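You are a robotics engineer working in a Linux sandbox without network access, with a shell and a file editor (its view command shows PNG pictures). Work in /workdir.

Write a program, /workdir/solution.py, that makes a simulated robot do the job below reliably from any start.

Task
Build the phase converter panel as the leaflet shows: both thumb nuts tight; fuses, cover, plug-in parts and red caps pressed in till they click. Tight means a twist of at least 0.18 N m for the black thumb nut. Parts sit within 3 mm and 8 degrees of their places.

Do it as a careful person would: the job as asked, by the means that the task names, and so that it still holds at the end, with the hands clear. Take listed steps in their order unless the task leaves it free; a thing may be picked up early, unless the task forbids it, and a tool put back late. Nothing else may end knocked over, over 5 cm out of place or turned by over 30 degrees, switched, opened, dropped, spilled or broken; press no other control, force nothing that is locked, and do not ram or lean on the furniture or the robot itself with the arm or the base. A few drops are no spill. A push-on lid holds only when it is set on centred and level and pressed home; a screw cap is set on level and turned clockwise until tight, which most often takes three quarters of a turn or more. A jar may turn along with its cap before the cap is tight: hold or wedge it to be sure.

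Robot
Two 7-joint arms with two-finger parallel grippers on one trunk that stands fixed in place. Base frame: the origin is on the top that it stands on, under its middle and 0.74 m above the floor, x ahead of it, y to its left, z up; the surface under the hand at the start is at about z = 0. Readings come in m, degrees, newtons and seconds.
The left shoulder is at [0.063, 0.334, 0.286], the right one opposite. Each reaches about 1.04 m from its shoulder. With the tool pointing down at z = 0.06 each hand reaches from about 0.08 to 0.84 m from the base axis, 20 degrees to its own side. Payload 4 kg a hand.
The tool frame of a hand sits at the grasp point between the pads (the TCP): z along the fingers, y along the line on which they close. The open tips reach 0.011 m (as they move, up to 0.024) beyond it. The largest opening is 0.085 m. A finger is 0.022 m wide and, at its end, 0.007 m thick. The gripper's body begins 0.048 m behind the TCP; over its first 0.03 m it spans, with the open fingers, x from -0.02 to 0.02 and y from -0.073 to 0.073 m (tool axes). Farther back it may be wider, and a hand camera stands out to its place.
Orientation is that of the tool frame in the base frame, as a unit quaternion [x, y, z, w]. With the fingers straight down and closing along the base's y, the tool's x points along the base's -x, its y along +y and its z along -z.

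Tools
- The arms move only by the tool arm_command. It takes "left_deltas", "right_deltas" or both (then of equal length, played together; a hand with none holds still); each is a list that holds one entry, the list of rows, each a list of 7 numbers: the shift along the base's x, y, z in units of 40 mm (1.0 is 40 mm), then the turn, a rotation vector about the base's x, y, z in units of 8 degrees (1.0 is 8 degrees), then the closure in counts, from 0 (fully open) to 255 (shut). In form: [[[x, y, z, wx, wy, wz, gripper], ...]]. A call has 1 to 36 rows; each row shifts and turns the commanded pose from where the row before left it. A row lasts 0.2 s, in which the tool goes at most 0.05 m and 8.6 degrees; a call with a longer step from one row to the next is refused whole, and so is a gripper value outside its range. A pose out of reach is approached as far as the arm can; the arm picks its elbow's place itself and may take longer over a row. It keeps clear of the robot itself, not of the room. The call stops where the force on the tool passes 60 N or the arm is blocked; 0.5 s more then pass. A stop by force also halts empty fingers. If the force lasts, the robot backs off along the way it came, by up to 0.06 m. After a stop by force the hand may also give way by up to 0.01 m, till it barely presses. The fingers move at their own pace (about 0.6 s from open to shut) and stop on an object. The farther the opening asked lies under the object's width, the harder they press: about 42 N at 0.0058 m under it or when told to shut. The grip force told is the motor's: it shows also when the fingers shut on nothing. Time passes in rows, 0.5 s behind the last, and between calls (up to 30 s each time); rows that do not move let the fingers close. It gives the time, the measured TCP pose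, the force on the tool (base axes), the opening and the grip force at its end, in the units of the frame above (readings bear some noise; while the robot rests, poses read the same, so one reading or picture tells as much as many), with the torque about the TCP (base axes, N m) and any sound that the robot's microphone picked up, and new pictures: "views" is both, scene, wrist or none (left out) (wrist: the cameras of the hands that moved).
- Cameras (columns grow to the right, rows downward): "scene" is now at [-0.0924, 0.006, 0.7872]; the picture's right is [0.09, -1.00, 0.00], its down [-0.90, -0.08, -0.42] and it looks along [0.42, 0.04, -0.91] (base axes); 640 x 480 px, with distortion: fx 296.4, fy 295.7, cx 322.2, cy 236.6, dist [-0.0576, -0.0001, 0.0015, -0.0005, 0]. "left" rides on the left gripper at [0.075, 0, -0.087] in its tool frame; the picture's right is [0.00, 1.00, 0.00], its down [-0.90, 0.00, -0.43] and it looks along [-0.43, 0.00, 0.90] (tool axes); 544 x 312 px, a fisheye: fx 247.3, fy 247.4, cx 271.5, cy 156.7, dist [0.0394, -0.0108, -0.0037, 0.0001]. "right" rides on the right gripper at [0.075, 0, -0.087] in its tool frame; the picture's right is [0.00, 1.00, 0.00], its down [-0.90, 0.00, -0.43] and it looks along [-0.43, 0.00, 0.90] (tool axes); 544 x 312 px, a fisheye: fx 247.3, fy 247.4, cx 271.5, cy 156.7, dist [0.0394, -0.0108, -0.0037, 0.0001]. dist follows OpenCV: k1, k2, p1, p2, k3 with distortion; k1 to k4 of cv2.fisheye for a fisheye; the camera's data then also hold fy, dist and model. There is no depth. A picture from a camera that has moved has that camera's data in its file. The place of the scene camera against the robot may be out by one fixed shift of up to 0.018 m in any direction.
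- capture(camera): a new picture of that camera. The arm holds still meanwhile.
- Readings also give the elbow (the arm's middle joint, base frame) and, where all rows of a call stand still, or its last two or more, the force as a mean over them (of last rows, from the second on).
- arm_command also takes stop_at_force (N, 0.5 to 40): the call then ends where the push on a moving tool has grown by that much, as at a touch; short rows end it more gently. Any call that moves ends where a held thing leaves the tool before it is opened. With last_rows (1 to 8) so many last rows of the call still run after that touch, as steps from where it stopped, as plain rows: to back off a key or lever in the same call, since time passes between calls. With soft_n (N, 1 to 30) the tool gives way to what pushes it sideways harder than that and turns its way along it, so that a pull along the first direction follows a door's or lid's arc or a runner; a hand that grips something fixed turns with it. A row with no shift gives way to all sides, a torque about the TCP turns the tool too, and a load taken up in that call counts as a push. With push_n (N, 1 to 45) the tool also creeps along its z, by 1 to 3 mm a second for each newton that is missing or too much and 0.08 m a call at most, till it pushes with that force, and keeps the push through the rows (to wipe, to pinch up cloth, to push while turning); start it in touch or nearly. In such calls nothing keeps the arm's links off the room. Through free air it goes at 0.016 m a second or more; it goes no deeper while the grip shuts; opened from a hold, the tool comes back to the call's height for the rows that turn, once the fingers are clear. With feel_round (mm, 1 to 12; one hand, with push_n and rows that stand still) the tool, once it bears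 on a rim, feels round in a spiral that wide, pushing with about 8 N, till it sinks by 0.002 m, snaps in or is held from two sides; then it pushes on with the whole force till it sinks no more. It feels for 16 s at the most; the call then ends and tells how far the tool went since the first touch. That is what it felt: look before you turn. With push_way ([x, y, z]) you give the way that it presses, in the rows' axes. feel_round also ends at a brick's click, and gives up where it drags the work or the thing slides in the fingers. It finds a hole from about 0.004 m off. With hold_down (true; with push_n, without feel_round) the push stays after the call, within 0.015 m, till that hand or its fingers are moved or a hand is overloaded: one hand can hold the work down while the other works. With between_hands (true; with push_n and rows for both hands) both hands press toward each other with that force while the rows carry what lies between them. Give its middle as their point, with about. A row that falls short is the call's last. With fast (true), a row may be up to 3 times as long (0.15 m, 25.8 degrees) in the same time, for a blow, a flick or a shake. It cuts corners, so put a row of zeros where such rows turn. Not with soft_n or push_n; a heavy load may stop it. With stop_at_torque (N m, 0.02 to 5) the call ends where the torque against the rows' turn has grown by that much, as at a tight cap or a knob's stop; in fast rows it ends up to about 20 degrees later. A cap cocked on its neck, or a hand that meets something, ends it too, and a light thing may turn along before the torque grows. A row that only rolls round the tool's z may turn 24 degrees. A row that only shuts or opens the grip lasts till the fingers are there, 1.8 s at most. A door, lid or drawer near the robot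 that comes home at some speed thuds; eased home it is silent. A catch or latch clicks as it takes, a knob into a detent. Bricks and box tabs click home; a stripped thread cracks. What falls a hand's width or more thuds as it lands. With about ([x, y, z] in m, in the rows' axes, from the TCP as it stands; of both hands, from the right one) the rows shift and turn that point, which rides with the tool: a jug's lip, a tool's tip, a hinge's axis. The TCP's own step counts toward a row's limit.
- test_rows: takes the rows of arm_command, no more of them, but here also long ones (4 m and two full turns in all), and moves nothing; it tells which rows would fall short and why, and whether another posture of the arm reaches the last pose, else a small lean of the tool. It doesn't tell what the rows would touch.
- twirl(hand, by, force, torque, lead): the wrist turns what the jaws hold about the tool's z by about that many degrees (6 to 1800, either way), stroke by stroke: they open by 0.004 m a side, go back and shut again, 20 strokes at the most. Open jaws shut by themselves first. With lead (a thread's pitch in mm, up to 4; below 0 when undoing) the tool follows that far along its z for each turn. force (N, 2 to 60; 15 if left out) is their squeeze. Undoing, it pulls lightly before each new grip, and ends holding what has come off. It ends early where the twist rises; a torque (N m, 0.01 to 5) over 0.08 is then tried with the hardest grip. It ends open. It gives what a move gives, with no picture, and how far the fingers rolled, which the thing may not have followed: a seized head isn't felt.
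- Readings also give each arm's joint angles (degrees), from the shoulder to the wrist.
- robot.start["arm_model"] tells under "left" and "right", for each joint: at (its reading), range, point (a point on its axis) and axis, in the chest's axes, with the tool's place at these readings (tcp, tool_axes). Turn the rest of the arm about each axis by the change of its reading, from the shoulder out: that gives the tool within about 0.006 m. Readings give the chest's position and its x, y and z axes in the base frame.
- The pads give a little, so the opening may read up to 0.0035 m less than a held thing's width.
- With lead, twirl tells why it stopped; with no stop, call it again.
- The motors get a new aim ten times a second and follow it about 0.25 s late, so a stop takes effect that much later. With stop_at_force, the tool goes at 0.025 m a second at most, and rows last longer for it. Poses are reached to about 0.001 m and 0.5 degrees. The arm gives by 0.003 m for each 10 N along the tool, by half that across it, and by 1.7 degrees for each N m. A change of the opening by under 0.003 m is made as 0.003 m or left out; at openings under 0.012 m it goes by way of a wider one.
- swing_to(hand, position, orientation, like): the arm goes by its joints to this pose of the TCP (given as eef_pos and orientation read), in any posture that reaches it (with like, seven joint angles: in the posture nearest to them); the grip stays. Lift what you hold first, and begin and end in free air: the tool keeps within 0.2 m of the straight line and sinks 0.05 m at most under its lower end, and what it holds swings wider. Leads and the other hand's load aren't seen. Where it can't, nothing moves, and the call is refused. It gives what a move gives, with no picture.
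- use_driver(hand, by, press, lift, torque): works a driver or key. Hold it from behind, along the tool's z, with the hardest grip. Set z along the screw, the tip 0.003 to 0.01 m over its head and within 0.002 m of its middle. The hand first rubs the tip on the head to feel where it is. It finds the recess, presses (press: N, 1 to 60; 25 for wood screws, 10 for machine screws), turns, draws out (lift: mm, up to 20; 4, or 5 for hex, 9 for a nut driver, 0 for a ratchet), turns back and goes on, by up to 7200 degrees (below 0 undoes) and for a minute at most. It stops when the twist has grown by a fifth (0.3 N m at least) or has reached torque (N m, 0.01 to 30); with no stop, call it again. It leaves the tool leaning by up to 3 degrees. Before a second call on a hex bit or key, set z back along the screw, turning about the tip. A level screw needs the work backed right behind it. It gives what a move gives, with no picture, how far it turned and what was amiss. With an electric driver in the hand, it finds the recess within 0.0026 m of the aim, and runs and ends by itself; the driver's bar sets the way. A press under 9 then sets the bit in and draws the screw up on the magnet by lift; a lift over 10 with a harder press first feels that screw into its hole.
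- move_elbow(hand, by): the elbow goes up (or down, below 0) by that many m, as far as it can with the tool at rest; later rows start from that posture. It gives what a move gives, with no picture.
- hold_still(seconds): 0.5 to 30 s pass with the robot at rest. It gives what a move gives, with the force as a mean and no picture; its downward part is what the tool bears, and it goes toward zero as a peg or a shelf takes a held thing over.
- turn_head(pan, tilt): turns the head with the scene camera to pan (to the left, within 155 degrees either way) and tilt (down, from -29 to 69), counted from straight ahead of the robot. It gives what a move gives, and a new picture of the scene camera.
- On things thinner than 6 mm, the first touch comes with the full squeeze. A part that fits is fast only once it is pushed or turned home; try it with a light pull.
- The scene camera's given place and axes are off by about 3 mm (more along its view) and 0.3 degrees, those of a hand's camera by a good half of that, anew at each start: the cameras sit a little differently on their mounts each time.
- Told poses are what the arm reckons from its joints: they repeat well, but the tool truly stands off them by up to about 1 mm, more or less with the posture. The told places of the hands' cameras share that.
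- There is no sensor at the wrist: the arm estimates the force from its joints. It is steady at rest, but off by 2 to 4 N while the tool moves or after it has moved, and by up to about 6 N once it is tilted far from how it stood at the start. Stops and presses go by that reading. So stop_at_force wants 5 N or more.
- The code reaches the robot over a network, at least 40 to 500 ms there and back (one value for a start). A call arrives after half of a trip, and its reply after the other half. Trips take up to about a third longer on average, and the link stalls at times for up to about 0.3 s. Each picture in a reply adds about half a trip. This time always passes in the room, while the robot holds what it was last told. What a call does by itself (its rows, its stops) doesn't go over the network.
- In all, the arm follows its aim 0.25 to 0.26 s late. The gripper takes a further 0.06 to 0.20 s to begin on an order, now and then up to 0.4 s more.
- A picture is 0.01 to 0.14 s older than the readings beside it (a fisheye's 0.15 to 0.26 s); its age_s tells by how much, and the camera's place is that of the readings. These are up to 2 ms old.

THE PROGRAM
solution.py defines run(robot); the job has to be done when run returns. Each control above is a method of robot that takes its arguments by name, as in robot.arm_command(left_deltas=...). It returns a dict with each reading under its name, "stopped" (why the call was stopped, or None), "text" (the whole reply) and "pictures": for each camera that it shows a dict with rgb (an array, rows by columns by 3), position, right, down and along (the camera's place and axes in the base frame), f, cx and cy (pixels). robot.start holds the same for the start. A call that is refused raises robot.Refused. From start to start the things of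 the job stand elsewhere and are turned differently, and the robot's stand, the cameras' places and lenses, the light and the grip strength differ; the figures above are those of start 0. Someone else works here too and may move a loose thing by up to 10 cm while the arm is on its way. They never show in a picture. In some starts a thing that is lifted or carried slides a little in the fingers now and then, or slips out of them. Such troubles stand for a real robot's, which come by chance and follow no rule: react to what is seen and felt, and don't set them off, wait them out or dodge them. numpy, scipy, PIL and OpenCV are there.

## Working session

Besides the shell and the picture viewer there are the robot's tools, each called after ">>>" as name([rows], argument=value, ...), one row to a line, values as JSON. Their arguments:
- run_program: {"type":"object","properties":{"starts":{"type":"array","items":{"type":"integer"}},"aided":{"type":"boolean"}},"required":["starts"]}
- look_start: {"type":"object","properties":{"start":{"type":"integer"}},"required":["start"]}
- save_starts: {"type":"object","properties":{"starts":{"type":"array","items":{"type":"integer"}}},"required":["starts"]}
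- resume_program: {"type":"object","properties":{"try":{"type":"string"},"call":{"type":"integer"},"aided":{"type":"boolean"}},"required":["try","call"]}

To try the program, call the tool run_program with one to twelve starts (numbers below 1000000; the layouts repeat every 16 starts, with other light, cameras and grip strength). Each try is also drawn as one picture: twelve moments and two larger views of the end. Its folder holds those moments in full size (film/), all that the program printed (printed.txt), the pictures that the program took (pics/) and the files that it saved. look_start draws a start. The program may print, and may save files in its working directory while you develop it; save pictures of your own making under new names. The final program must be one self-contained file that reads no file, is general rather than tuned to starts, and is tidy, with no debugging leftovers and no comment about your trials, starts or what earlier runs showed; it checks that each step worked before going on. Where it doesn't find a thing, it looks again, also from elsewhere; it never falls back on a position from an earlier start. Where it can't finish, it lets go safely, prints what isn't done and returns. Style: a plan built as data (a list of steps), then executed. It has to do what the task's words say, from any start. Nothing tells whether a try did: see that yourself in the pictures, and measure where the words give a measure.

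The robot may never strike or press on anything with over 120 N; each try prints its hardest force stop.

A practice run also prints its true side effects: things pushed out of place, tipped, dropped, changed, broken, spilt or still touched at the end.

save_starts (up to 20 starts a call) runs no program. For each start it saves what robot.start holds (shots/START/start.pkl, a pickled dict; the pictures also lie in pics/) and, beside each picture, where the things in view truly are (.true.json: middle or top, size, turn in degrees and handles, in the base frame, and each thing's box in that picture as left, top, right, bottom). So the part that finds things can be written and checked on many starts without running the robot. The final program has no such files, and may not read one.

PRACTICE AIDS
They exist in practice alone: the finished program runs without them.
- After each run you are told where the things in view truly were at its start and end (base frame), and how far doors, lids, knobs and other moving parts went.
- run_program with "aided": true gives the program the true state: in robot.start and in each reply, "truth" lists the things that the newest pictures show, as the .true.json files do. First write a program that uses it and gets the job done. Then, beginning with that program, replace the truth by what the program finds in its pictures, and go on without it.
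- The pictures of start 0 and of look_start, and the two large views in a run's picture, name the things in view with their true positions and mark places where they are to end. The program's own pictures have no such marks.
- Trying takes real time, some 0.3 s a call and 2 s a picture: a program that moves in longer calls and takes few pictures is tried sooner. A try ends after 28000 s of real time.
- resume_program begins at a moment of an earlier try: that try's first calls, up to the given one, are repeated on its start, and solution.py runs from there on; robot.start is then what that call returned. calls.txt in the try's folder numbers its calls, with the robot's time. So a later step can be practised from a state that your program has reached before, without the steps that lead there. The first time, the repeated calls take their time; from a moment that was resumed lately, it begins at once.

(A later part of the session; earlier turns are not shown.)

>>> run_program(starts=[212,213,214,215,216,217,218,219,220,221,222,223])

```text
start 212: the program ran to its end; ended at 1709 s after 616 calls; force stops 0; side effects: none; picture: runs/030_start212/film.png
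truly, at the start (base frame, m): panel chassis middle [0.242, -0.098, 0.056], turned -46.0 degrees; run capacitor middle [0.541, 0.184, 0.044], turned 143.0 degrees; start capacitor middle [0.364, 0.248, 0.044], turned -158.0 degrees; run capacitor middle [0.48, 0.358, 0.044], turned 95.0 degrees; brown clamp strap middle [0.285, 0.224, 0.016], turned -94.0 degrees; red terminal cap middle [0.213, 0.239, 0.009], turned 166.0 degrees; red terminal cap middle [0.409, 0.331, 0.009], turned 169.0 degrees; red terminal cap middle [0.449, 0.154, 0.009], turned 120.0 degrees; black thumb nut middle [0.148, -0.382, 0.008], turned 2.0 degrees; black thumb nut middle [0.488, -0.226, 0.008], turned 82.0 degrees; white contactor middle [0.437, -0.33, 0.022], turned -70.0 degrees; blue start relay middle [0.362, -0.353, 0.017], turned 90.0 degrees; green terminal block middle [0.532, -0.36, 0.01], turned -84.0 degrees; cartridge fuse middle [0.377, -0.416, 0.007], turned 17.0 degrees; cartridge fuse middle [0.549, -0.471, 0.007], turned -88.0 degrees; cartridge fuse middle [0.455, -0.121, 0.007], turned -63.0 degrees
truly, at the end (base frame, m): panel chassis middle [0.242, -0.098, 0.056], turned -46.0 degrees; run capacitor middle [0.239, -0.029, 0.074], turned -58.0 degrees; start capacitor middle [0.276, -0.066, 0.074], turned -163.0 degrees; run capacitor middle [0.312, -0.104, 0.074], turned 94.0 degrees; brown clamp strap middle [0.275, -0.066, 0.1], turned -46.0 degrees; red terminal cap middle [0.276, -0.066, 0.114], turned -45.0 degrees; red terminal cap middle [0.312, -0.104, 0.114], turned -3.0 degrees; red terminal cap middle [0.239, -0.029, 0.114], turned 118.0 degrees; black thumb nut middle [0.348, -0.14, 0.112], turned -60.0 degrees; black thumb nut middle [0.203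, 0.009, 0.112], turned 100.0 degrees; white contactor middle [0.136, -0.045, 0.061], turned -46.0 degrees; blue start relay middle [0.18, -0.091, 0.056], turned -46.0 degrees; green terminal block middle [0.301, -0.215, 0.047], turned -46.0 degrees; orange fuse cover middle [0.244, -0.157, 0.054], turned 134.0 degrees; red hose plug middle [0.24, 0.554, 0.007], turned -137.0 degrees; brass thumb nut middle [0.195, -0.813, 0.007], turned 90.0 degrees
seated 16, 87 pictures, 1926s real, cpu 68s

start 213: the program ran to its end; ended at 1603 s after 571 calls; force stops 0; side effects: none; picture: runs/030_start213/film.png
truly, at the start (base frame, m): panel chassis middle [0.315, -0.05, 0.056], turned -90.0 degrees; run capacitor middle [0.516, 0.32, 0.044], turned 138.0 degrees; start capacitor middle [0.474, -0.002, 0.044], turned -162.0 degrees; run capacitor middle [0.15, 0.3, 0.044], turned -152.0 degrees; brown clamp strap middle [0.32, 0.278, 0.016], turned -97.0 degrees; red terminal cap middle [0.447, -0.191, 0.009], turned -48.0 degrees; red terminal cap middle [0.418, 0.194, 0.009], turned -48.0 degrees; red terminal cap middle [0.111, 0.058, 0.009], turned 35.0 degrees; black thumb nut middle [0.447, -0.093, 0.008], turned -2.0 degrees; black thumb nut middle [0.128, -0.089, 0.008], turned -85.0 degrees; white contactor middle [0.17, -0.33, 0.022], turned 145.0 degrees; blue start relay middle [0.365, -0.371, 0.017], turned 88.0 degrees; green terminal block middle [0.488, -0.379, 0.01], turned -58.0 degrees; cartridge fuse middle [0.379, -0.268, 0.007], turned -118.0 degrees; cartridge fuse middle [0.494, -0.072, 0.007], turned 17.0 degrees; cartridge fuse middle [0.18, -0.092, 0.007], turned -25.0 degrees
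truly, at the end (base frame, m): panel chassis middle [0.315, -0.05, 0.056], turned -90.0 degrees; run capacitor middle [0.361, -0.102, 0.074], turned -80.0 degrees; start capacitor middle [0.362, -0.05, 0.074], turned -161.0 degrees; run capacitor middle [0.362, 0.002, 0.074], turned 164.0 degrees; brown clamp strap middle [0.361, -0.049, 0.1], turned -90.0 degrees; red terminal cap middle [0.362, 0.002, 0.114], turned 56.0 degrees; red terminal cap middle [0.362, -0.05, 0.114], turned -138.0 degrees; red terminal cap middle [0.361, -0.102, 0.114], turned 36.0 degrees; black thumb nut middle [0.361, 0.054, 0.112], turned 97.0 degrees; black thumb nut middle [0.361, -0.154, 0.112], turned 2.0 degrees; white contactor middle [0.275, 0.062, 0.061], turned -90.0 degrees; blue start relay middle [0.275, -0.002, 0.056], turned -90.0 degrees; green terminal block middle [0.275, -0.175, 0.047], turned -90.0 degrees; orange fuse cover middle [0.275, -0.094, 0.054], turned 90.0 degrees; red hose plug middle [0.24, 0.604, 0.007], turned -137.0 degrees; brass thumb nut middle [0.195, -0.763, 0.007], turned 90.0 degrees
seated 16, 76 pictures, 1922s real, cpu 138s

start 214: the program ran to its end; ended at 1628 s after 598 calls; force stops 0; side effects: none; picture: runs/030_start214/film.png
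truly, at the start (base frame, m): panel chassis middle [0.29, 0.094, 0.056], turned -96.0 degrees; run capacitor middle [0.462, 0.391, 0.044], turned 54.0 degrees; start capacitor middle [0.485, 0.215, 0.044], turned -50.0 degrees; run capacitor middle [0.528, 0.513, 0.044], turned -17.0 degrees; brown clamp strap middle [0.313, 0.414, 0.016], turned -90.0 degrees; red terminal cap middle [0.15, 0.325, 0.009], turned -106.0 degrees; red terminal cap middle [0.453, 0.147, 0.009], turned 67.0 degrees; red terminal cap middle [0.249, 0.326, 0.009], turned 76.0 degrees; black thumb nut middle [0.441, -0.182, 0.008], turned -4.0 degrees; black thumb nut middle [0.363, -0.12, 0.008], turned -99.0 degrees; white contactor middle [0.451, -0.086, 0.022], turned 70.0 degrees; blue start relay middle [0.359, -0.221, 0.017], turned 126.0 degrees; green terminal block middle [0.286, -0.366, 0.01], turned 171.0 degrees; cartridge fuse middle [0.474, 0.021, 0.007], turned -51.0 degrees; cartridge fuse middle [0.138, -0.185, 0.007], turned 176.0 degrees; cartridge fuse middle [0.205, -0.326, 0.007], turned 178.0 degrees
truly, at the end (base frame, m): panel chassis middle [0.29, 0.094, 0.056], turned -96.0 degrees; run capacitor middle [0.341, 0.141, 0.074], turned -170.0 degrees; start capacitor middle [0.336, 0.09, 0.074], turned -114.0 degrees; run capacitor middle [0.331, 0.038, 0.074], turned -22.0 degrees; brown clamp strap middle [0.336, 0.09, 0.1], turned 84.0 degrees; red terminal cap middle [0.331, 0.038, 0.114], turned -172.0 degrees; red terminal cap middle [0.341, 0.141, 0.114], turned 144.0 degrees; red terminal cap middle [0.336, 0.09, 0.114], turned 175.0 degrees; black thumb nut middle [0.325, -0.014, 0.112], turned 179.0 degrees; black thumb nut middle [0.347, 0.193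, 0.112], turned 158.0 degrees; white contactor middle [0.262, 0.209, 0.061], turned -96.0 degrees; blue start relay middle [0.255, 0.146, 0.057], turned -96.0 degrees; green terminal block middle [0.238, -0.026, 0.047], turned -96.0 degrees; orange fuse cover middle [0.246, 0.054, 0.054], turned 83.0 degrees; brass foot plate middle [0.08, -0.67, 0.008], turned -90.0 degrees; brass thumb nut middle [0.195, -0.669, 0.007], turned 90.0 degrees
seated 16, 77 pictures, 1922s real, cpu 57s
[350] Trying again: the start capacitor slipped out of the fingers.

start 215: the program ran to its end; ended at 1597 s after 617 calls; force stops 0; side effects: none; picture: runs/030_start215/film.png
truly, at the start (base frame, m): panel chassis middle [0.317, -0.047, 0.056], turned -89.0 degrees; run capacitor middle [0.356, 0.297, 0.044], turned -72.0 degrees; start capacitor middle [0.177, 0.109, 0.044], turned 179.0 degrees; run capacitor middle [0.435, 0.428, 0.044], turned 100.0 degrees; brown clamp strap middle [0.224, 0.274, 0.016], turned -100.0 degrees; red terminal cap middle [0.456, -0.129, 0.009], turned 169.0 degrees; red terminal cap middle [0.456, 0.191, 0.009], turned -43.0 degrees; red terminal cap middle [0.459, 0.288, 0.009], turned 110.0 degrees; black thumb nut middle [0.454, -0.466, 0.008], turned -162.0 degrees; black thumb nut middle [0.461, -0.188, 0.008], turned 17.0 degrees; white contactor middle [0.461, -0.046, 0.022], turned -60.0 degrees; blue start relay middle [0.415, -0.382, 0.017], turned 116.0 degrees; green terminal block middle [0.357, -0.466, 0.01], turned -131.0 degrees; cartridge fuse middle [0.375, -0.274, 0.007], turned -67.0 degrees; cartridge fuse middle [0.116, -0.23, 0.007], turned 46.0 degrees; cartridge fuse middle [0.194,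 -0.173, 0.007], turned -11.0 degrees
truly, at the end (base frame, m): panel chassis middle [0.317, -0.047, 0.056], turned -89.0 degrees; run capacitor middle [0.363, 0.006, 0.074], turned -42.0 degrees; start capacitor middle [0.363, -0.046, 0.074], turned -180.0 degrees; run capacitor middle [0.364, -0.099, 0.074], turned 100.0 degrees; brown clamp strap middle [0.363, -0.046, 0.1], turned -89.0 degrees; red terminal cap middle [0.363, 0.006, 0.114], turned 81.0 degrees; red terminal cap middle [0.363, -0.046, 0.114], turned 133.0 degrees; red terminal cap middle [0.364, -0.099, 0.114], turned -105.0 degrees; black thumb nut middle [0.364, -0.15, 0.112], turned 20.0 degrees; black thumb nut middle [0.361, 0.058, 0.112], turned -36.0 degrees; white contactor middle [0.275, 0.065, 0.061], turned -89.0 degrees; blue start relay middle [0.276, 0.001, 0.056], turned -89.0 degrees; green terminal block middle [0.279, -0.172, 0.047], turned -89.0 degrees; orange fuse cover middle [0.278, -0.091, 0.054], turned 91.0 degrees; red hose plug middle [0.24, 0.604, 0.007], turned -137.0 degrees; brass thumb nut middle [0.195, -0.763, 0.007], turned 90.0 degrees
seated 16, 78 pictures, 1842s real, cpu 73s
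[37] Trying again: the fingers did not close on the fuse as they should.

start 216: the program ran to its end; ended at 1484 s after 557 calls; force stops 0; side effects: none; picture: runs/030_start216/film.png
truly, at the start (base frame, m): panel chassis middle [0.322, -0.001, 0.056], turned -89.0 degrees; run capacitor middle [0.539, 0.387, 0.044], turned 123.0 degrees; start capacitor middle [0.512, 0.197, 0.044], turned -24.0 degrees; run capacitor middle [0.347, 0.442, 0.044], turned -90.0 degrees; brown clamp strap middle [0.328, 0.286, 0.016], turned -82.0 degrees; red terminal cap middle [0.057, 0.136, 0.009], turned -26.0 degrees; red terminal cap middle [0.203, 0.055, 0.009], turned -96.0 degrees; red terminal cap middle [0.467, 0.291, 0.009], turned -21.0 degrees; black thumb nut middle [0.471, -0.145, 0.008], turned 176.0 degrees; black thumb nut middle [0.447, -0.207, 0.008], turned 14.0 degrees; white contactor middle [0.474, -0.487, 0.022], turned -8.0 degrees; blue start relay middle [0.498, -0.041, 0.017], turned -22.0 degrees; green terminal block middle [0.41, -0.302, 0.01], turned 147.0 degrees; cartridge fuse middle [0.14, 0.013, 0.007], turned 166.0 degrees; cartridge fuse middle [0.367, -0.214, 0.007], turned 30.0 degrees; cartridge fuse middle [0.327, -0.352, 0.007], turned -116.0 degrees
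truly, at the end (base frame, m): panel chassis middle [0.322, -0.001, 0.056], turned -89.0 degrees; run capacitor middle [0.368, 0.051, 0.074], turned -106.0 degrees; start capacitor middle [0.369, -0.001, 0.074], turned -25.0 degrees; run capacitor middle [0.369, -0.053, 0.074], turned -89.0 degrees; brown clamp strap middle [0.368, -0.001, 0.1], turned -90.0 degrees; red terminal cap middle [0.369, -0.001, 0.114], turned 80.0 degrees; red terminal cap middle [0.368, 0.051, 0.114], turned 27.0 degrees; red terminal cap middle [0.369, -0.053, 0.114], turned 117.0 degrees; black thumb nut middle [0.367, 0.103, 0.112], turned -109.0 degrees; black thumb nut middle [0.369, -0.105, 0.112], turned -177.0 degrees; white contactor middle [0.281, 0.111, 0.061], turned -89.0 degrees; blue start relay middle [0.281, 0.046, 0.057], turned -90.0 degrees; green terminal block middle [0.283, -0.126, 0.047], turned -89.0 degrees; orange fuse cover middle [0.282, -0.045, 0.054], turned -89.0 degrees; brass thumb nut middle [0.195, -0.713, 0.007], turned 90.0 degrees; red hose plug middle [0.24, 0.654, 0.007], turned -137.0 degrees
seated 16, 71 pictures, 1775s real, cpu 55s

start 217: the program ran to its end; ended at 1690 s after 563 calls; force stops 0; side effects: none; picture: runs/030_start217/film.png
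truly, at the start (base frame, m): panel chassis middle [0.181, 0.017, 0.056], turned -82.0 degrees; run capacitor middle [0.393, 0.33, 0.044], turned 136.0 degrees; start capacitor middle [0.21, 0.225, 0.044], turned 43.0 degrees; run capacitor middle [0.478, 0.298, 0.044], turned -97.0 degrees; brown clamp strap middle [0.285, 0.31, 0.016], turned -90.0 degrees; red terminal cap middle [0.416, 0.233, 0.009], turned -147.0 degrees; red terminal cap middle [0.436, 0.104, 0.009], turned 155.0 degrees; red terminal cap middle [0.355, 0.463, 0.009], turned -88.0 degrees; black thumb nut middle [0.434, -0.026, 0.008], turned -17.0 degrees; black thumb nut middle [0.439, -0.096, 0.008], turned -8.0 degrees; white contactor middle [0.35, 0.049, 0.022], turned 140.0 degrees; blue start relay middle [0.15, -0.235, 0.017], turned 14.0 degrees; green terminal block middle [0.16, -0.4, 0.01], turned -157.0 degrees; cartridge fuse middle [0.354, -0.046, 0.007], turned 124.0 degrees; cartridge fuse middle [0.487, -0.31, 0.007], turned 137.0 degrees; cartridge fuse middle [0.405, -0.235, 0.007], turned -19.0 degrees
truly, at the end (base frame, m): panel chassis middle [0.181, 0.017, 0.056], turned -82.0 degrees; run capacitor middle [0.22, 0.075, 0.074], turned -80.0 degrees; start capacitor middle [0.227, 0.024, 0.074], turned 168.0 degrees; run capacitor middle [0.233, -0.028, 0.074], turned 57.0 degrees; brown clamp strap middle [0.226, 0.024, 0.1], turned -82.0 degrees; red terminal cap middle [0.227, 0.024, 0.114], turned -140.0 degrees; red terminal cap middle [0.22, 0.075, 0.114], turned -153.0 degrees; red terminal cap middle [0.233, -0.028, 0.114], turned 53.0 degrees; black thumb nut middle [0.213, 0.126, 0.112], turned -24.0 degrees; black thumb nut middle [0.24, -0.08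, 0.112], turned 146.0 degrees; white contactor middle [0.127, 0.123, 0.061], turned -82.0 degrees; blue start relay middle [0.135, 0.059, 0.056], turned -83.0 degrees; green terminal block middle [0.158, -0.112, 0.047], turned -82.0 degrees; orange fuse cover middle [0.147, -0.032, 0.054], turned 98.0 degrees; brass thumb nut middle [0.195, -0.713, 0.007], turned 90.0 degrees; red hose plug middle [0.24, 0.654, 0.007], turned -137.0 degrees
seated 16, 74 pictures, 1920s real, cpu 56s
[288] Trying again: the white contactor slipped out of the fingers.
[308] Trying again: the white contactor slipped out of the fingers.

start 218: the program ran to its end; ended at 2094 s after 757 calls; force stops 0; side effects: none; picture: runs/030_start218/film.png
truly, at the start (base frame, m): panel chassis middle [0.265, 0.05, 0.056], turned -90.0 degrees; run capacitor middle [0.437, 0.037, 0.044], turned 9.0 degrees; start capacitor middle [0.387, 0.378, 0.044], turned 7.0 degrees; run capacitor middle [0.315, 0.321, 0.044], turned -41.0 degrees; brown clamp strap middle [0.177, 0.375, 0.016], turned -94.0 degrees; red terminal cap middle [0.251, 0.448, 0.009], turned 42.0 degrees; red terminal cap middle [0.459, 0.403, 0.009], turned -156.0 degrees; red terminal cap middle [0.086, 0.14, 0.009], turned 90.0 degrees; black thumb nut middle [0.437, 0.125, 0.008], turned 171.0 degrees; black thumb nut middle [0.374, -0.242, 0.008], turned 74.0 degrees; white contactor middle [0.42, -0.072, 0.022], turned -164.0 degrees; blue start relay middle [0.311, -0.284, 0.017], turned -165.0 degrees; green terminal block middle [0.06, -0.238, 0.01], turned 105.0 degrees; cartridge fuse middle [0.148, -0.281, 0.007], turned -123.0 degrees; cartridge fuse middle [0.534, -0.279, 0.007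], turned -120.0 degrees; cartridge fuse middle [0.478, -0.226, 0.007], turned -171.0 degrees
truly, at the end (base frame, m): panel chassis middle [0.265, 0.05, 0.056], turned -90.0 degrees; run capacitor middle [0.311, 0.103, 0.074], turned 40.0 degrees; start capacitor middle [0.311, 0.05, 0.074], turned 144.0 degrees; run capacitor middle [0.31, -0.002, 0.074], turned -41.0 degrees; brown clamp strap middle [0.31, 0.051, 0.1], turned 90.0 degrees; red terminal cap middle [0.311, 0.05, 0.114], turned 119.0 degrees; red terminal cap middle [0.31, -0.002, 0.114], turned -159.0 degrees; red terminal cap middle [0.311, 0.103, 0.114], turned -74.0 degrees; black thumb nut middle [0.311, 0.154, 0.112], turned 88.0 degrees; black thumb nut middle [0.311, -0.054, 0.112], turned 89.0 degrees; white contactor middle [0.225, 0.162, 0.061], turned -90.0 degrees; blue start relay middle [0.225, 0.098, 0.057], turned -89.0 degrees; green terminal block middle [0.225, -0.075, 0.047], turned -90.0 degrees; orange fuse cover middle [0.225, 0.006, 0.054], turned -90.0 degrees; brass thumb nut middle [0.145, -0.663, 0.007], turned 90.0 degrees; brass thumb nut middle [0.145, -0.719, 0.007], turned 90.0 degrees
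seated 16, 95 pictures, 2292s real, cpu 94s
[206] Trying again: the green terminal block slipped out of the fingers.
[315] Trying again: the blue relay slipped out of the fingers.
[426] Trying again: the white contactor slipped out of the fingers.

start 219: the program ran to its end; ended at 1576 s after 632 calls; force stops 0; side effects: none; picture: runs/030_start219/film.png
truly, at the start (base frame, m): panel chassis middle [0.252, -0.062, 0.056], turned -90.0 degrees; run capacitor middle [0.388, 0.22, 0.044], turned 4.0 degrees; start capacitor middle [0.325, 0.292, 0.044], turned -110.0 degrees; run capacitor middle [0.425, 0.042, 0.044], turned -8.0 degrees; brown clamp strap middle [0.191, 0.254, 0.016], turned -68.0 degrees; red terminal cap middle [0.424, 0.419, 0.009], turned -81.0 degrees; red terminal cap middle [0.405, 0.312, 0.009], turned 109.0 degrees; red terminal cap middle [0.3, 0.145, 0.009], turned -126.0 degrees; black thumb nut middle [0.37, -0.246, 0.008], turned -81.0 degrees; black thumb nut middle [0.386, -0.086, 0.008], turned 109.0 degrees; white contactor middle [0.555, -0.429, 0.022], turned 50.0 degrees; blue start relay middle [0.3, -0.451, 0.017], turned -91.0 degrees; green terminal block middle [0.306, -0.265, 0.01], turned -128.0 degrees; cartridge fuse middle [0.481, -0.351, 0.007], turned -100.0 degrees; cartridge fuse middle [0.403, -0.309, 0.007], turned 42.0 degrees; cartridge fuse middle [0.3, -0.351, 0.007], turned -34.0 degrees
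truly, at the end (base frame, m): panel chassis middle [0.251, -0.062, 0.056], turned -90.0 degrees; run capacitor middle [0.298, -0.115, 0.074], turned 2.0 degrees; start capacitor middle [0.298, -0.062, 0.074], turned -109.0 degrees; run capacitor middle [0.298, -0.01, 0.074], turned 22.0 degrees; brown clamp strap middle [0.297, -0.062, 0.1], turned -90.0 degrees; red terminal cap middle [0.298, -0.115, 0.114], turned -80.0 degrees; red terminal cap middle [0.298, -0.062, 0.114], turned -102.0 degrees; red terminal cap middle [0.298, -0.01, 0.114], turned -126.0 degrees; black thumb nut middle [0.297, -0.166, 0.112], turned 138.0 degrees; black thumb nut middle [0.298, 0.042, 0.112], turned -178.0 degrees; white contactor middle [0.212, 0.05, 0.061], turned -91.0 degrees; blue start relay middle [0.211, -0.014, 0.057], turned -90.0 degrees; green terminal block middle [0.211, -0.187, 0.047], turned -90.0 degrees; orange fuse cover middle [0.211, -0.106, 0.054], turned -90.0 degrees; red hose plug middle [0.19, 0.604, 0.007], turned -138.0 degrees; brass thumb nut middle [0.145, -0.763, 0.007], turned 90.0 degrees
seated 16, 82 pictures, 1847s real, cpu 60s

start 220: the program ran to its end; ended at 1888 s after 672 calls; force stops 0; side effects: none; picture: runs/030_start220/film.png
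truly, at the start (base frame, m): panel chassis middle [0.315, -0.1, 0.056], turned -90.0 degrees; run capacitor middle [0.468, -0.131, 0.044], turned 63.0 degrees; start capacitor middle [0.453, -0.065, 0.044], turned 83.0 degrees; run capacitor middle [0.409, 0.189, 0.044], turned 78.0 degrees; brown clamp strap middle [0.268, 0.186, 0.016], turned -114.0 degrees; red terminal cap middle [0.536, 0.208, 0.009], turned 5.0 degrees; red terminal cap middle [0.426, 0.125, 0.009], turned 151.0 degrees; red terminal cap middle [0.463, 0.066, 0.009], turned 159.0 degrees; black thumb nut middle [0.466, -0.323, 0.008], turned -161.0 degrees; black thumb nut middle [0.086, -0.256, 0.008], turned 95.0 degrees; white contactor middle [0.488, -0.394, 0.022], turned 55.0 degrees; blue start relay middle [0.409, -0.482, 0.017], turned 14.0 degrees; green terminal block middle [0.48, -0.21, 0.01], turned -76.0 degrees; cartridge fuse middle [0.176, -0.058, 0.007], turned -44.0 degrees; cartridge fuse middle [0.288, -0.502, 0.007], turned 116.0 degrees; cartridge fuse middle [0.285, -0.396, 0.011], turned -58.0 degrees
truly, at the end (base frame, m): panel chassis middle [0.315, -0.1, 0.056], turned -90.0 degrees; run capacitor middle [0.361, -0.048, 0.074], turned -87.0 degrees; start capacitor middle [0.361, -0.1, 0.074], turned 83.0 degrees; run capacitor middle [0.362, -0.152, 0.074], turned 78.0 degrees; brown clamp strap middle [0.361, -0.099, 0.1], turned -90.0 degrees; red terminal cap middle [0.362, -0.152, 0.114], turned -7.0 degrees; red terminal cap middle [0.361, -0.1, 0.114], turned 155.0 degrees; red terminal cap middle [0.361, -0.048, 0.114], turned 159.0 degrees; black thumb nut middle [0.361, 0.004, 0.112], turned -180.0 degrees; black thumb nut middle [0.362,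 -0.204, 0.112], turned -27.0 degrees; white contactor middle [0.275, 0.012, 0.061], turned -90.0 degrees; blue start relay middle [0.275, -0.052, 0.056], turned -90.0 degrees; green terminal block middle [0.276, -0.225, 0.047], turned -91.0 degrees; orange fuse cover middle [0.275, -0.144, 0.054], turned -90.0 degrees; red hose plug middle [0.24, 0.554, 0.007], turned -137.0 degrees; brass thumb nut middle [0.195, -0.813, 0.007], turned 90.0 degrees
seated 16, 83 pictures, 2094s real, cpu 77s
[320] Trying again: the blue relay slipped out of the fingers.

start 221: the program ran to its end; ended at 1631 s after 598 calls; force stops 0; side effects: none; picture: runs/030_start221/film.png
truly, at the start (base frame, m): panel chassis middle [0.315, 0.2, 0.056], turned -90.0 degrees; run capacitor middle [0.455, 0.383, 0.044], turned -59.0 degrees; start capacitor middle [0.366, 0.42, 0.044], turned 155.0 degrees; run capacitor middle [0.458, 0.621, 0.044], turned -101.0 degrees; brown clamp strap middle [0.247, 0.535, 0.016], turned -80.0 degrees; red terminal cap middle [0.46, 0.231, 0.009], turned -105.0 degrees; red terminal cap middle [0.412, 0.534, 0.009], turned -51.0 degrees; red terminal cap middle [0.163, 0.319, 0.009], turned 92.0 degrees; black thumb nut middle [0.456, 0.016, 0.008], turned -126.0 degrees; black thumb nut middle [0.472, 0.173, 0.008], turned 44.0 degrees; white contactor middle [0.132, -0.049, 0.022], turned -125.0 degrees; blue start relay middle [0.569, -0.187, 0.017], turned -105.0 degrees; green terminal block middle [0.363, -0.143, 0.01], turned -80.0 degrees; cartridge fuse middle [0.157, 0.049, 0.007], turned 105.0 degrees; cartridge fuse middle [0.564, -0.079, 0.007], turned -54.0 degrees; cartridge fuse middle [0.262, -0.231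, 0.007], turned 78.0 degrees
truly, at the end (base frame, m): panel chassis middle [0.315, 0.2, 0.056], turned -90.0 degrees; run capacitor middle [0.361, 0.253, 0.074], turned 82.0 degrees; start capacitor middle [0.361, 0.2, 0.074], turned -175.0 degrees; run capacitor middle [0.362, 0.148, 0.074], turned -102.0 degrees; brown clamp strap middle [0.361, 0.2, 0.1], turned 90.0 degrees; red terminal cap middle [0.361, 0.253, 0.114], turned 149.0 degrees; red terminal cap middle [0.362, 0.148, 0.114], turned -51.0 degrees; red terminal cap middle [0.361, 0.2, 0.114], turned 139.0 degrees; black thumb nut middle [0.361, 0.096, 0.112], turned -4.0 degrees; black thumb nut middle [0.361, 0.304, 0.112], turned 29.0 degrees; white contactor middle [0.275, 0.312, 0.061], turned -90.0 degrees; blue start relay middle [0.275, 0.248, 0.057], turned -91.0 degrees; green terminal block middle [0.275, 0.075, 0.047], turned -90.0 degrees; orange fuse cover middle [0.275, 0.156, 0.054], turned 90.0 degrees; brass foot plate middle [0.08, -0.57, 0.008], turned -90.0 degrees; brass thumb nut middle [0.195, -0.569, 0.007], turned 90.0 degrees
seated 16, 81 pictures, 1921s real, cpu 66s

start 222: the program ran to its end; ended at 1613 s after 623 calls; force stops 0; side effects: none; picture: runs/030_start222/film.png
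truly, at the start (base frame, m): panel chassis middle [0.372, 0.35, 0.056], turned -75.0 degrees; run capacitor middle [0.558, 0.224, 0.044], turned -58.0 degrees; start capacitor middle [0.475, 0.618, 0.044], turned -25.0 degrees; run capacitor middle [0.82, 0.354, 0.044], turned 42.0 degrees; brown clamp strap middle [0.602, 0.56, 0.016], turned -134.0 degrees; red terminal cap middle [0.829, 0.429, 0.009], turned -62.0 degrees; red terminal cap middle [0.747, 0.529, 0.009], turned -154.0 degrees; red terminal cap middle [0.61, 0.292, 0.009], turned 71.0 degrees; black thumb nut middle [0.161, 0.022, 0.008], turned 45.0 degrees; black thumb nut middle [0.377, -0.069, 0.008], turned 8.0 degrees; white contactor middle [0.329, 0.094, 0.022], turned 22.0 degrees; blue start relay middle [0.432, 0.06, 0.017], turned 61.0 degrees; green terminal block middle [0.426, -0.14, 0.01], turned 155.0 degrees; cartridge fuse middle [0.51, 0.149, 0.007], turned -40.0 degrees; cartridge fuse middle [0.115, 0.193, 0.007], turned -125.0 degrees; cartridge fuse middle [0.241, -0.053, 0.007], turned -138.0 degrees
truly, at the end (base frame, m): panel chassis middle [0.372, 0.351, 0.056], turned -75.0 degrees; run capacitor middle [0.402, 0.413, 0.074], turned 159.0 degrees; start capacitor middle [0.416, 0.363, 0.074], turned -25.0 degrees; run capacitor middle [0.43, 0.313, 0.074], turned 43.0 degrees; brown clamp strap middle [0.415, 0.363, 0.1], turned 105.0 degrees; red terminal cap middle [0.416, 0.363, 0.114], turned -77.0 degrees; red terminal cap middle [0.43, 0.313, 0.114], turned -20.0 degrees; red terminal cap middle [0.402, 0.413, 0.114], turned -168.0 degrees; black thumb nut middle [0.388, 0.463, 0.112], turned 148.0 degrees; black thumb nut middle [0.444, 0.262, 0.112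], turned 101.0 degrees; white contactor middle [0.303, 0.448, 0.061], turned -74.0 degrees; blue start relay middle [0.32, 0.387, 0.057], turned -74.0 degrees; green terminal block middle [0.366, 0.219, 0.047], turned -75.0 degrees; orange fuse cover middle [0.345, 0.298, 0.054], turned 105.0 degrees; folding rule middle [0.332, -0.361, 0.017], turned 53.0 degrees
seated 16, 80 pictures, 1920s real, cpu 62s
[526] Trying again: the fingers did not close on the red cap as they should.

start 223: the program ran to its end; ended at 1410 s after 556 calls; force stops 0; side effects: none; picture: runs/030_start223/film.png
truly, at the start (base frame, m): panel chassis middle [0.242, 0.079, 0.056], turned 15.0 degrees; run capacitor middle [0.412, 0.274, 0.044], turned 71.0 degrees; start capacitor middle [0.458, 0.519, 0.044], turned 101.0 degrees; run capacitor middle [0.49, 0.338, 0.044], turned 120.0 degrees; brown clamp strap middle [0.292, 0.449, 0.016], turned -73.0 degrees; red terminal cap middle [0.598, 0.388, 0.009], turned 116.0 degrees; red terminal cap middle [0.135, 0.252, 0.009], turned 74.0 degrees; red terminal cap middle [0.46, 0.429, 0.009], turned 1.0 degrees; black thumb nut middle [0.364, -0.22, 0.008], turned 49.0 degrees; black thumb nut middle [0.498, -0.088, 0.008], turned -132.0 degrees; white contactor middle [0.063, -0.126, 0.022], turned -155.0 degrees; blue start relay middle [0.372, -0.385, 0.017], turned -71.0 degrees; green terminal block middle [0.436, -0.111, 0.01], turned 159.0 degrees; cartridge fuse middle [0.163, -0.1, 0.007], turned 24.0 degrees; cartridge fuse middle [0.338, -0.147, 0.007], turned 62.0 degrees; cartridge fuse middle [0.103, -0.237, 0.007], turned 3.0 degrees
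truly, at the end (base frame, m): panel chassis middle [0.242, 0.079, 0.056], turned 15.0 degrees; run capacitor middle [0.412, 0.274, 0.044], turned 71.0 degrees; start capacitor middle [0.458, 0.519, 0.044], turned 101.0 degrees; run capacitor middle [0.49, 0.338, 0.044], turned 120.0 degrees; brown clamp strap middle [0.292, 0.449, 0.016], turned -73.0 degrees; red terminal cap middle [0.598, 0.388, 0.009], turned 116.0 degrees; red terminal cap middle [0.135, 0.252, 0.009], turned 74.0 degrees; red terminal cap middle [0.46, 0.429, 0.009], turned 1.0 degrees; black thumb nut middle [0.364, -0.22, 0.008], turned 49.0 degrees; black thumb nut middle [0.498, -0.088, 0.008], turned -132.0 degrees; white contactor middle [0.063, -0.126, 0.022], turned -155.0 degrees; blue start relay middle [0.206, 0.028, 0.056], turned 15.0 degrees; green terminal block middle [0.373, 0.073, 0.047], turned 15.0 degrees; orange fuse cover middle [0.295, 0.052, 0.054], turned -165.0 degrees; brass foot plate middle [0.08, -0.67, 0.008], turned -90.0 degrees; brass thumb nut middle [0.195, -0.669, 0.007], turned 90.0 degrees
seated 6, 115 pictures, 1387s real, cpu 197s
[343] Trying again: no hand can get at the white contactor.
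[372] Trying again: no hand can get at the white contactor.
[374] Trying again: no hand can get at the white contactor.
[376] Trying again: no hand can get at the white contactor.
[378] Trying again: no hand can get at the white contactor.
[540] Trying again: no hand can get at the white contactor.
[544] Trying again: no hand can get at the white contactor.
[546] Trying again: no hand can get at the white contactor.
[548] Trying again: no hand can get at the white contactor.
[550] Trying again: no hand can get at the white contactor.
[552] Trying again: no hand can get at the white contactor.
[554] Trying again: no hand can get at the white contactor.
[554] Stopped, because no hand can get at the white contactor. Not done: plug in the contactor; stand the first run
```

```bash
cd /workdir; ls; ls runs | tail -30; grep -n "plug in the contactor" runs/030_start223/log.txt
```

```text
dev
mk.sh
pics
rs.sh
runs
shots
solution.py
src
src_bak8
src_bak9
start0
026_start59
027_start110
027_start75
027_start78
027_start94
028_start110
029_start200
029_start201
029_start202
029_start203
029_start204
029_start205
029_start206
029_start207
029_start208
029_start209
029_start210
029_start211
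030_start212
030_start213
030_start214
030_start215
030_start216
030_start217
030_start218
030_start219
030_start220
030_start221
030_start222
030_start223
211:[311|702] == plug in the contactor 689s
442:[554|1402] ## Stopped, because no hand can get at the white contactor. Not done: plug in the contactor; stand the first run capacitor in its ring; stand the start capacitor in its ring; stand the second run capacitor in its ring; lay the strap over the capacitors; screw the first thumb nut tight; screw the second thumb nut tight; press on the first red cap; press on the second red cap; press on the third red cap.
```

```bash
cd /workdir; wc -l src/*.py; cat src/m_builder.py
```

```text
   107 src/a_base.py
   168 src/b_camera.py
   158 src/c_solids.py
   254 src/d_models.py
   159 src/e_fit.py
   103 src/f_kinematics.py
   130 src/g_find.py
   370 src/h_world.py
   158 src/i_space.py
   187 src/j_routes.py
   194 src/k_rig.py
   226 src/l_scout.py
   342 src/m_builder.py
    40 src/n_plan.py
  2596 total
# ---------------------------------------------------------------------------------------------
# Taking the parts and setting them in
# ---------------------------------------------------------------------------------------------

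MOST_ROUNDS, MOST_SETBACKS = 70, 12
MOST_PUSH = 46  # newtons
TIGHT = 0.3  # newton metres

# The arm gives like a spring, and strikes when a part suddenly yields.  So the push times the way
# that is left may be only so large (N m): through the fingers' grip, and with their bare tips.
MOST_WORK_HELD, MOST_WORK_BARE = 0.15, 0.08


@dataclass
class Step:
    words: str
    kind: Kind
    seat: np.ndarray  # the part's pose on the chassis
    mouth: float  # a part that comes to rest higher than this over its seat has missed the opening
    fasten: callable


class Builder(Scout):
    def __init__(self, robot, parts):
        super().__init__(robot, parts)
        self.visited = []  # (side, tool) at which a hand has looked at a part in order to take it
        self.slips = []  # those that have not been looked into yet

    def carry_out(self, step):
        setbacks, self.blocked, self.visited = 0, [], []
        for _ in range(MOST_ROUNDS):
            try:
                self.recover()
                if self.advance(step):
                    return
            except Setback as setback:
                print(f"Trying again: {setback}.")
                if isinstance(setback, Slip):
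                    self.world.lose(setback.thing, setback.place)
                    self.slips.append(setback)
                setbacks += 1
                if setbacks == MOST_SETBACKS:
                    raise Unfinished(str(setback)) from setback
        raise Unfinished(f"no way was found with the {step.kind.name}")

    def recover(self):
        """Gets the hands up and empty, and looks where something fell."""
        for hand in self.hands.values():
            hand.rise()
            if hand.load:
                self.put_down(hand)
        while self.slips:
            slip = self.slips.pop()
            with suppress(Setback):
                self.look_around(slip.place)
            if self.world.is_missing(slip.thing.kind):
                self.search_closely(slip.thing.kind, slip.place)

    def advance(self, step):
        """Makes the next look or move that a step needs; tells whether the step is done."""
        things = self.find(step.kind)
        for thing in things:
            if thing.needs_look():
                self.inspect(thing)
                return False
            move = self.next_move(thing, self.world.chassis @ step.seat)
            if move:
                break
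            if not thing.pictures:
                self.inspect(thing)
                return False
        else:
            thing, move = self.clearing_move(things[0])
        hand = self.hands[move.take.side]
        if not self.is_poised(thing, move.take):
            self.note_visit(move.take)
            self.go_to(move.take)
            hand.open_to(FULL_OPENING)
            self.examine(hand, thing)
            return False
        self.take(hand, thing, move)
        if move.seating:
            self.install(hand, step, inverse(self.world.chassis) @ move.place, move.seating)
        else:
            self.put_down(hand, move.place)
        return move.seating is not None

    def note_visit(self, stance):
        """A stance that is come to time and again without taking the part is given up."""
        visit = stance.side, stance.way[-1]
        if sum(side == visit[0] and close_to(tool, visit[1], 0.015, 12) for side, tool in self.visited) >= 3:
            self.blocked.append(visit)
        self.visited.append(visit)

    def is_near(self, stance):
        hand = self.hands[stance.side]
        return close_to(hand.pose, stance.way[0], 0.04, 20) and np.abs(hand.posture - stance.posture).max() < 40

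    def is_poised(self, thing, stance):
        return self.poised == (stance.side, thing) and self.is_near(stance)

    def next_move(self, thing, seat):
        """The first move that brings a part to its seat or, with no seat, out of the way."""
        def surcharge(side, tool, at_hand):
            if not at_hand:
                return np.inf if self.is_blocked(side, tool) else 0
            turning = length(turn_between(self.hands[side].pose, tool))
            return self.is_parked(side) + (3 * (turning > 12) if self.poised == (side, thing) else 3) + turning / 400

        staging = staging_places(self.world, thing)
        for lowest_clutter in (0.0, 0.03):
            spaces = {side: self.space(side, thing, lowest_clutter) for side in SIDES}
            move = Router(spaces, thing, staging, seat, surcharge).first_move()
            if move:
                return move
        return coaxing_move(spaces, thing, surcharge) if thing.pictures else None

    def clearing_move(self, thing):
        """A neighbour that may be in the way of a part, and the move that takes it away."""
        near = cKDTree(carry(thing.pose, thing.kind.points))
        gaps = {other: near.query(carry(other.pose, other.kind.points))[0].min()
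                for other in self.world.loose if other is not thing}
        for other in sorted(gaps, key=gaps.get):
            move = gaps[other] < 0.06 and self.next_move(other, None)
            if move:
                return other, move
        self.blocked.clear()
        thing.pictures.clear()
        raise Setback(f"no hand can get at the {thing.kind.name}")

    def go_down(self, hand, way, force):
        """Follows a way down till something is touched; tells whether that happened."""
        if not hand.reaches(way):
            self.blocked.append((hand.side, way[-1]))
            raise Setback(f"the {hand.side} arm cannot follow the way down")
        hand.move(way[0])
        hand.gate, self.poised = way[0], None
        return bool(hand.move(*way[1:], stop_at_force=force))

    def take(self, hand, thing, move):
        width, tool = move.hold.width, move.take.way[-1]
        hand.open_to(move.opening)
        if self.go_down(hand, move.take.way, 10) and length(spot(hand.pose) - spot(tool)) > 2.5 * MM:
            self.blocked.append((hand.side, tool))
            thing.blur = 0.01
            raise Setback(f"the fingers met something on their way to the {thing.kind.name}")
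        held = shift(z=spot(inverse(hand.pose) @ tool)[2]) @ move.held
        hand.open_to(0)
        if abs(hand.width - width + MM) > 3.5 * MM:
            hand.open_to(move.opening)
            thing.misses, thing.blur = thing.misses + 1, 0.01
            raise Setback(f"the fingers did not close on the {thing.kind.name} as they should")
        self.world.loose.remove(thing)
        hand.load = Load(thing, width, held)
        if thing.kind.foot_at(thing.pose) > 0.02 and hand.move(shift(z=0.015) @ hand.aim, stop_at_force=9):
            self.world.loose.append(hand.let_go().thing)
            raise Setback(f"the {thing.kind.name} is caught on the chassis")
        hand.rise()

    def look_past_load(self, hand):
        """Sees how the load sits in the fingers; gives the picture with the load marked as in the way."""
        picture, load = hand.look(), hand.load
        load.held = self.world.in_hand(load.thing.kind, load.held, picture)
        picture.hands.append((load.thing.kind.body, picture.tool @ load.held))
        return picture

    def put_down(self, hand, place=None):
        """Sets the load down on the bare bench: in the given pose if that can be done."""
        load, looked = hand.load, False
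        for _ in range(6):
            place, stance = self.place_for(hand, place)
            if looked and self.is_near(stance):
                break
            self.go_to(stance)
            self.world.see(self.look_past_load(hand))
            looked = True
        else:
            raise Setback(f"there is no place for the {load.thing.kind.name}")
        self.go_down(hand, [*stance.way[:-1], shift(z=-4 * MM) @ stance.way[-1]], 7)
        thing = hand.let_go().thing
        thing.pose, thing.blur, thing.pictures = place, 4 * MM, []
        if thing.doubts:
            thing.forget_looks()
        self.world.loose.append(thing)
        hand.rise()

    def place_for(self, hand, wish):
        """A pose in which a hand can leave its load, and the stance for that."""
        load, kind = hand.load, hand.load.thing.kind
        places, costs = staging_places(self.world, load.thing)
        choices = [(cost, place @ spin) for place, cost in zip(places, costs) for spin in kind.turns]
        choices = [(cost + lean_of(place @ inverse(load.held)) / 25, place) for cost, place in choices]
        choices = sorted(choices + [(-1, wish)] * (wish is not None), key=lambda choice: choice[0])
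        fingers = box_corners(hand_boxes(load.width, load.width + SPARE))
        block = box_around(kind.points) + [[2 * MM], [-2 * MM]]
        for lowest_clutter, most_cost, most_drop in (0.0, 3, 4 * MM), (0.03, np.inf, 15 * MM):
            space = self.space(hand.side, None, lowest_clutter)
            for _, place in choices:
                tool = place @ inverse(load.held)
                drop = max(0, 0.5 * MM - carry(tool, fingers)[:, 2].min())
                tool = shift(z=drop) @ tool
                if drop > most_drop or lean_of(tool) > MOST_LEAN + 8 or abs(tool[2, 1]) > 0.2:
                    continue
                stance = stance_at(space, kind, tool @ load.held, tool, load.width, False)
                if (stance and (stance.cost < most_cost or place is wish) and not self.is_blocked(hand.side, tool)
                        and space.hand_gap(place, block) > 6 * MM):
                    return place, stance
        self.blocked.clear()
        raise Setback(f"there is no place for the {kind.name}")

    def line_up(self, hand, seat, stance):
        """Brings the load over its seat and takes aim by a look from there.

        Gives the pose from which the hand goes down, and the one at which the load is home.
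        """
        load, looked = hand.load, False
        for _ in range(5):
            place = self.world.chassis @ seat
            tool = place @ inverse(load.held)
            if not close_to(tool, stance.way[-1], 3 * MM, 3):
                stance = stance_at(self.space(hand.side), load.thing.kind, place, tool, load.width, True)
            if lean_of(tool) > 10 or stance is None:
                raise Setback(f"the {load.thing.kind.name} cannot be set in as it is held")
            if looked and close_to(hand.pose, stance.way[0], 0.015, 12):
                return stance.way[0], tool
            self.go_to(stance)
            picture = self.look_past_load(hand)
            fit = self.world.fit_chassis(picture, (2, 2, 0, 0, 0, 0.7))
            looked = fit is not None
            if looked:
                self.world.chassis = fit.pose
                self.world.see(picture)
            else:
                self.overlook()
        raise Setback("the chassis does not show where it should be")

    def enter(self, hand, step, gate, tool):
        """Lowers the load into the mouth of its seat; tells whether it got there."""
        hand.note_rest()
        if not self.go_down(hand, [gate, shift(z=0.03) @ tool, shift(z=0.014) @ tool], 8):
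            hand.move(shift(z=-4 * MM) @ tool, stop_at_force=8)
        if not hand.clicked and length((spot(hand.pose) - spot(tool))[:2]) > 3 * MM:
            return False
        if not hand.clicked and hand.height_over(tool) > step.mouth:
            hand.feel_in(12)
        return hand.height_over(tool) < step.mouth + 4 * MM

    def install(self, hand, step, seat, stance):
        """Sets the load in and makes it fast; it is let go only once it is in its seat."""
        thing, fast = hand.load.thing, False
        for _ in range(3):
            gate, tool = self.line_up(hand, seat, stance)
            thing.pose, thing.blur, thing.pictures = self.world.chassis @ seat, 5 * MM, []
            if self.enter(hand, step, gate, tool):
                fast = step.fasten(hand, tool, thing)
            hand.rise()
            if not hand.load:
                break
        else:
            thing.forget_looks()
            raise Setback(f"the {step.kind.name} does not go into its place")
        if not (fast and self.sees_seated(hand, step.kind, seat)):
            self.world.loose.append(thing)
            raise Setback(f"the {step.kind.name} is not fast in its place")

    def sees_seated(self, hand, kind, seat):
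        """Looks whether a part is in its seat, if need be from a second place, and notes that."""
        for again in (False, True):
            if again:
                hand = self.view(carry(self.world.chassis @ seat, kind.middle), margin=kind.radius + 0.02)
            picture = hand.look()
            if self.world.shows_seated(kind, seat, picture):
                self.world.seated.append((kind, seat))
                self.world.see(picture)
                return True
        return False

    def withdraw(self):
        """Leaves nothing in the hands, and takes them clear of the work."""
        for attempt in range(4):
            with suppress(Setback):
                for hand in self.hands.values():
                    if hand.load and attempt > 1:
                        self.go_down(hand, [hand.aim, shift(z=-hand.aim[2, 3]) @ hand.aim], 7)
                        hand.let_go()
                self.slips.clear()
                self.recover()
                for side in self.parks:
                    self.park(side)
                return


def push(hand, home, most_work):
    """Pushes down toward a pose in short steps, till a click is heard or the push is as hard as it may be."""
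    while not hand.clicked and hand.push < MOST_PUSH and hand.aim[2, 3] > home[2, 3] - 0.03:
        left = hand.height_over(home)
        if left < -2.5 * MM or hand.push * left > most_work or hand.move(shift(z=-2 * MM) @ hand.aim):
            break


def press_till_click(hand, tool, thing):
    """Presses the load home; should it slide in the fingers, their tips press on its top."""
    push(hand, tool, MOST_WORK_HELD)
    if not hand.clicked and hand.height_over(tool) > 2 * MM:
        hand.feel_in(20)
        push(hand, tool, MOST_WORK_HELD)
    if not hand.clicked and hand.height_over(tool) > 3 * MM:
        return False
    hand.let_go()
    if not hand.clicked:
        top = carry(thing.pose, thing.kind.points)[:, 2].max() + tip_reach(0)
        tool = shift(*thing.middle[:2], top) @ hand_down(bearing(-tool[:3, 0]))
        hand.move(shift(z=0.03) @ hand.aim, shift(z=0.022) @ tool)
        hand.open_to(0)
        hand.move(shift(z=-3 * MM) @ tool, stop_at_force=8)
        push(hand, tool, MOST_WORK_BARE)
    return hand.clicked or hand.push > MOST_PUSH and hand.height_over(tool) < 1.5 * MM


def leave_standing(hand, tool, _thing):
    if hand.height_over(tool) > 7 * MM:
        return False
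    hand.let_go()
    return True


def screw_tight(hand, tool, _thing):
    """Runs the nut down its stud till it has twice stood the full twist.

    After each few turns the open hand goes back to the stud's axis.
    """
    hand.move(shift(z=-1.5 * MM) @ hand.aim)
    stops = 0
    for _ in range(8):
        stops = stops + 1 if hand.twirl(720, TIGHT) else 0
        if stops == 2 or hand.width < 0.02:
            break
        hand.move(shift(*spot(tool) + 1.5 * MM * Z) @ hand_down(bearing(-hand.pose[:3, 0])))
    hand.gate = shift(z=0.045) @ hand.aim
    return stops == 2
```

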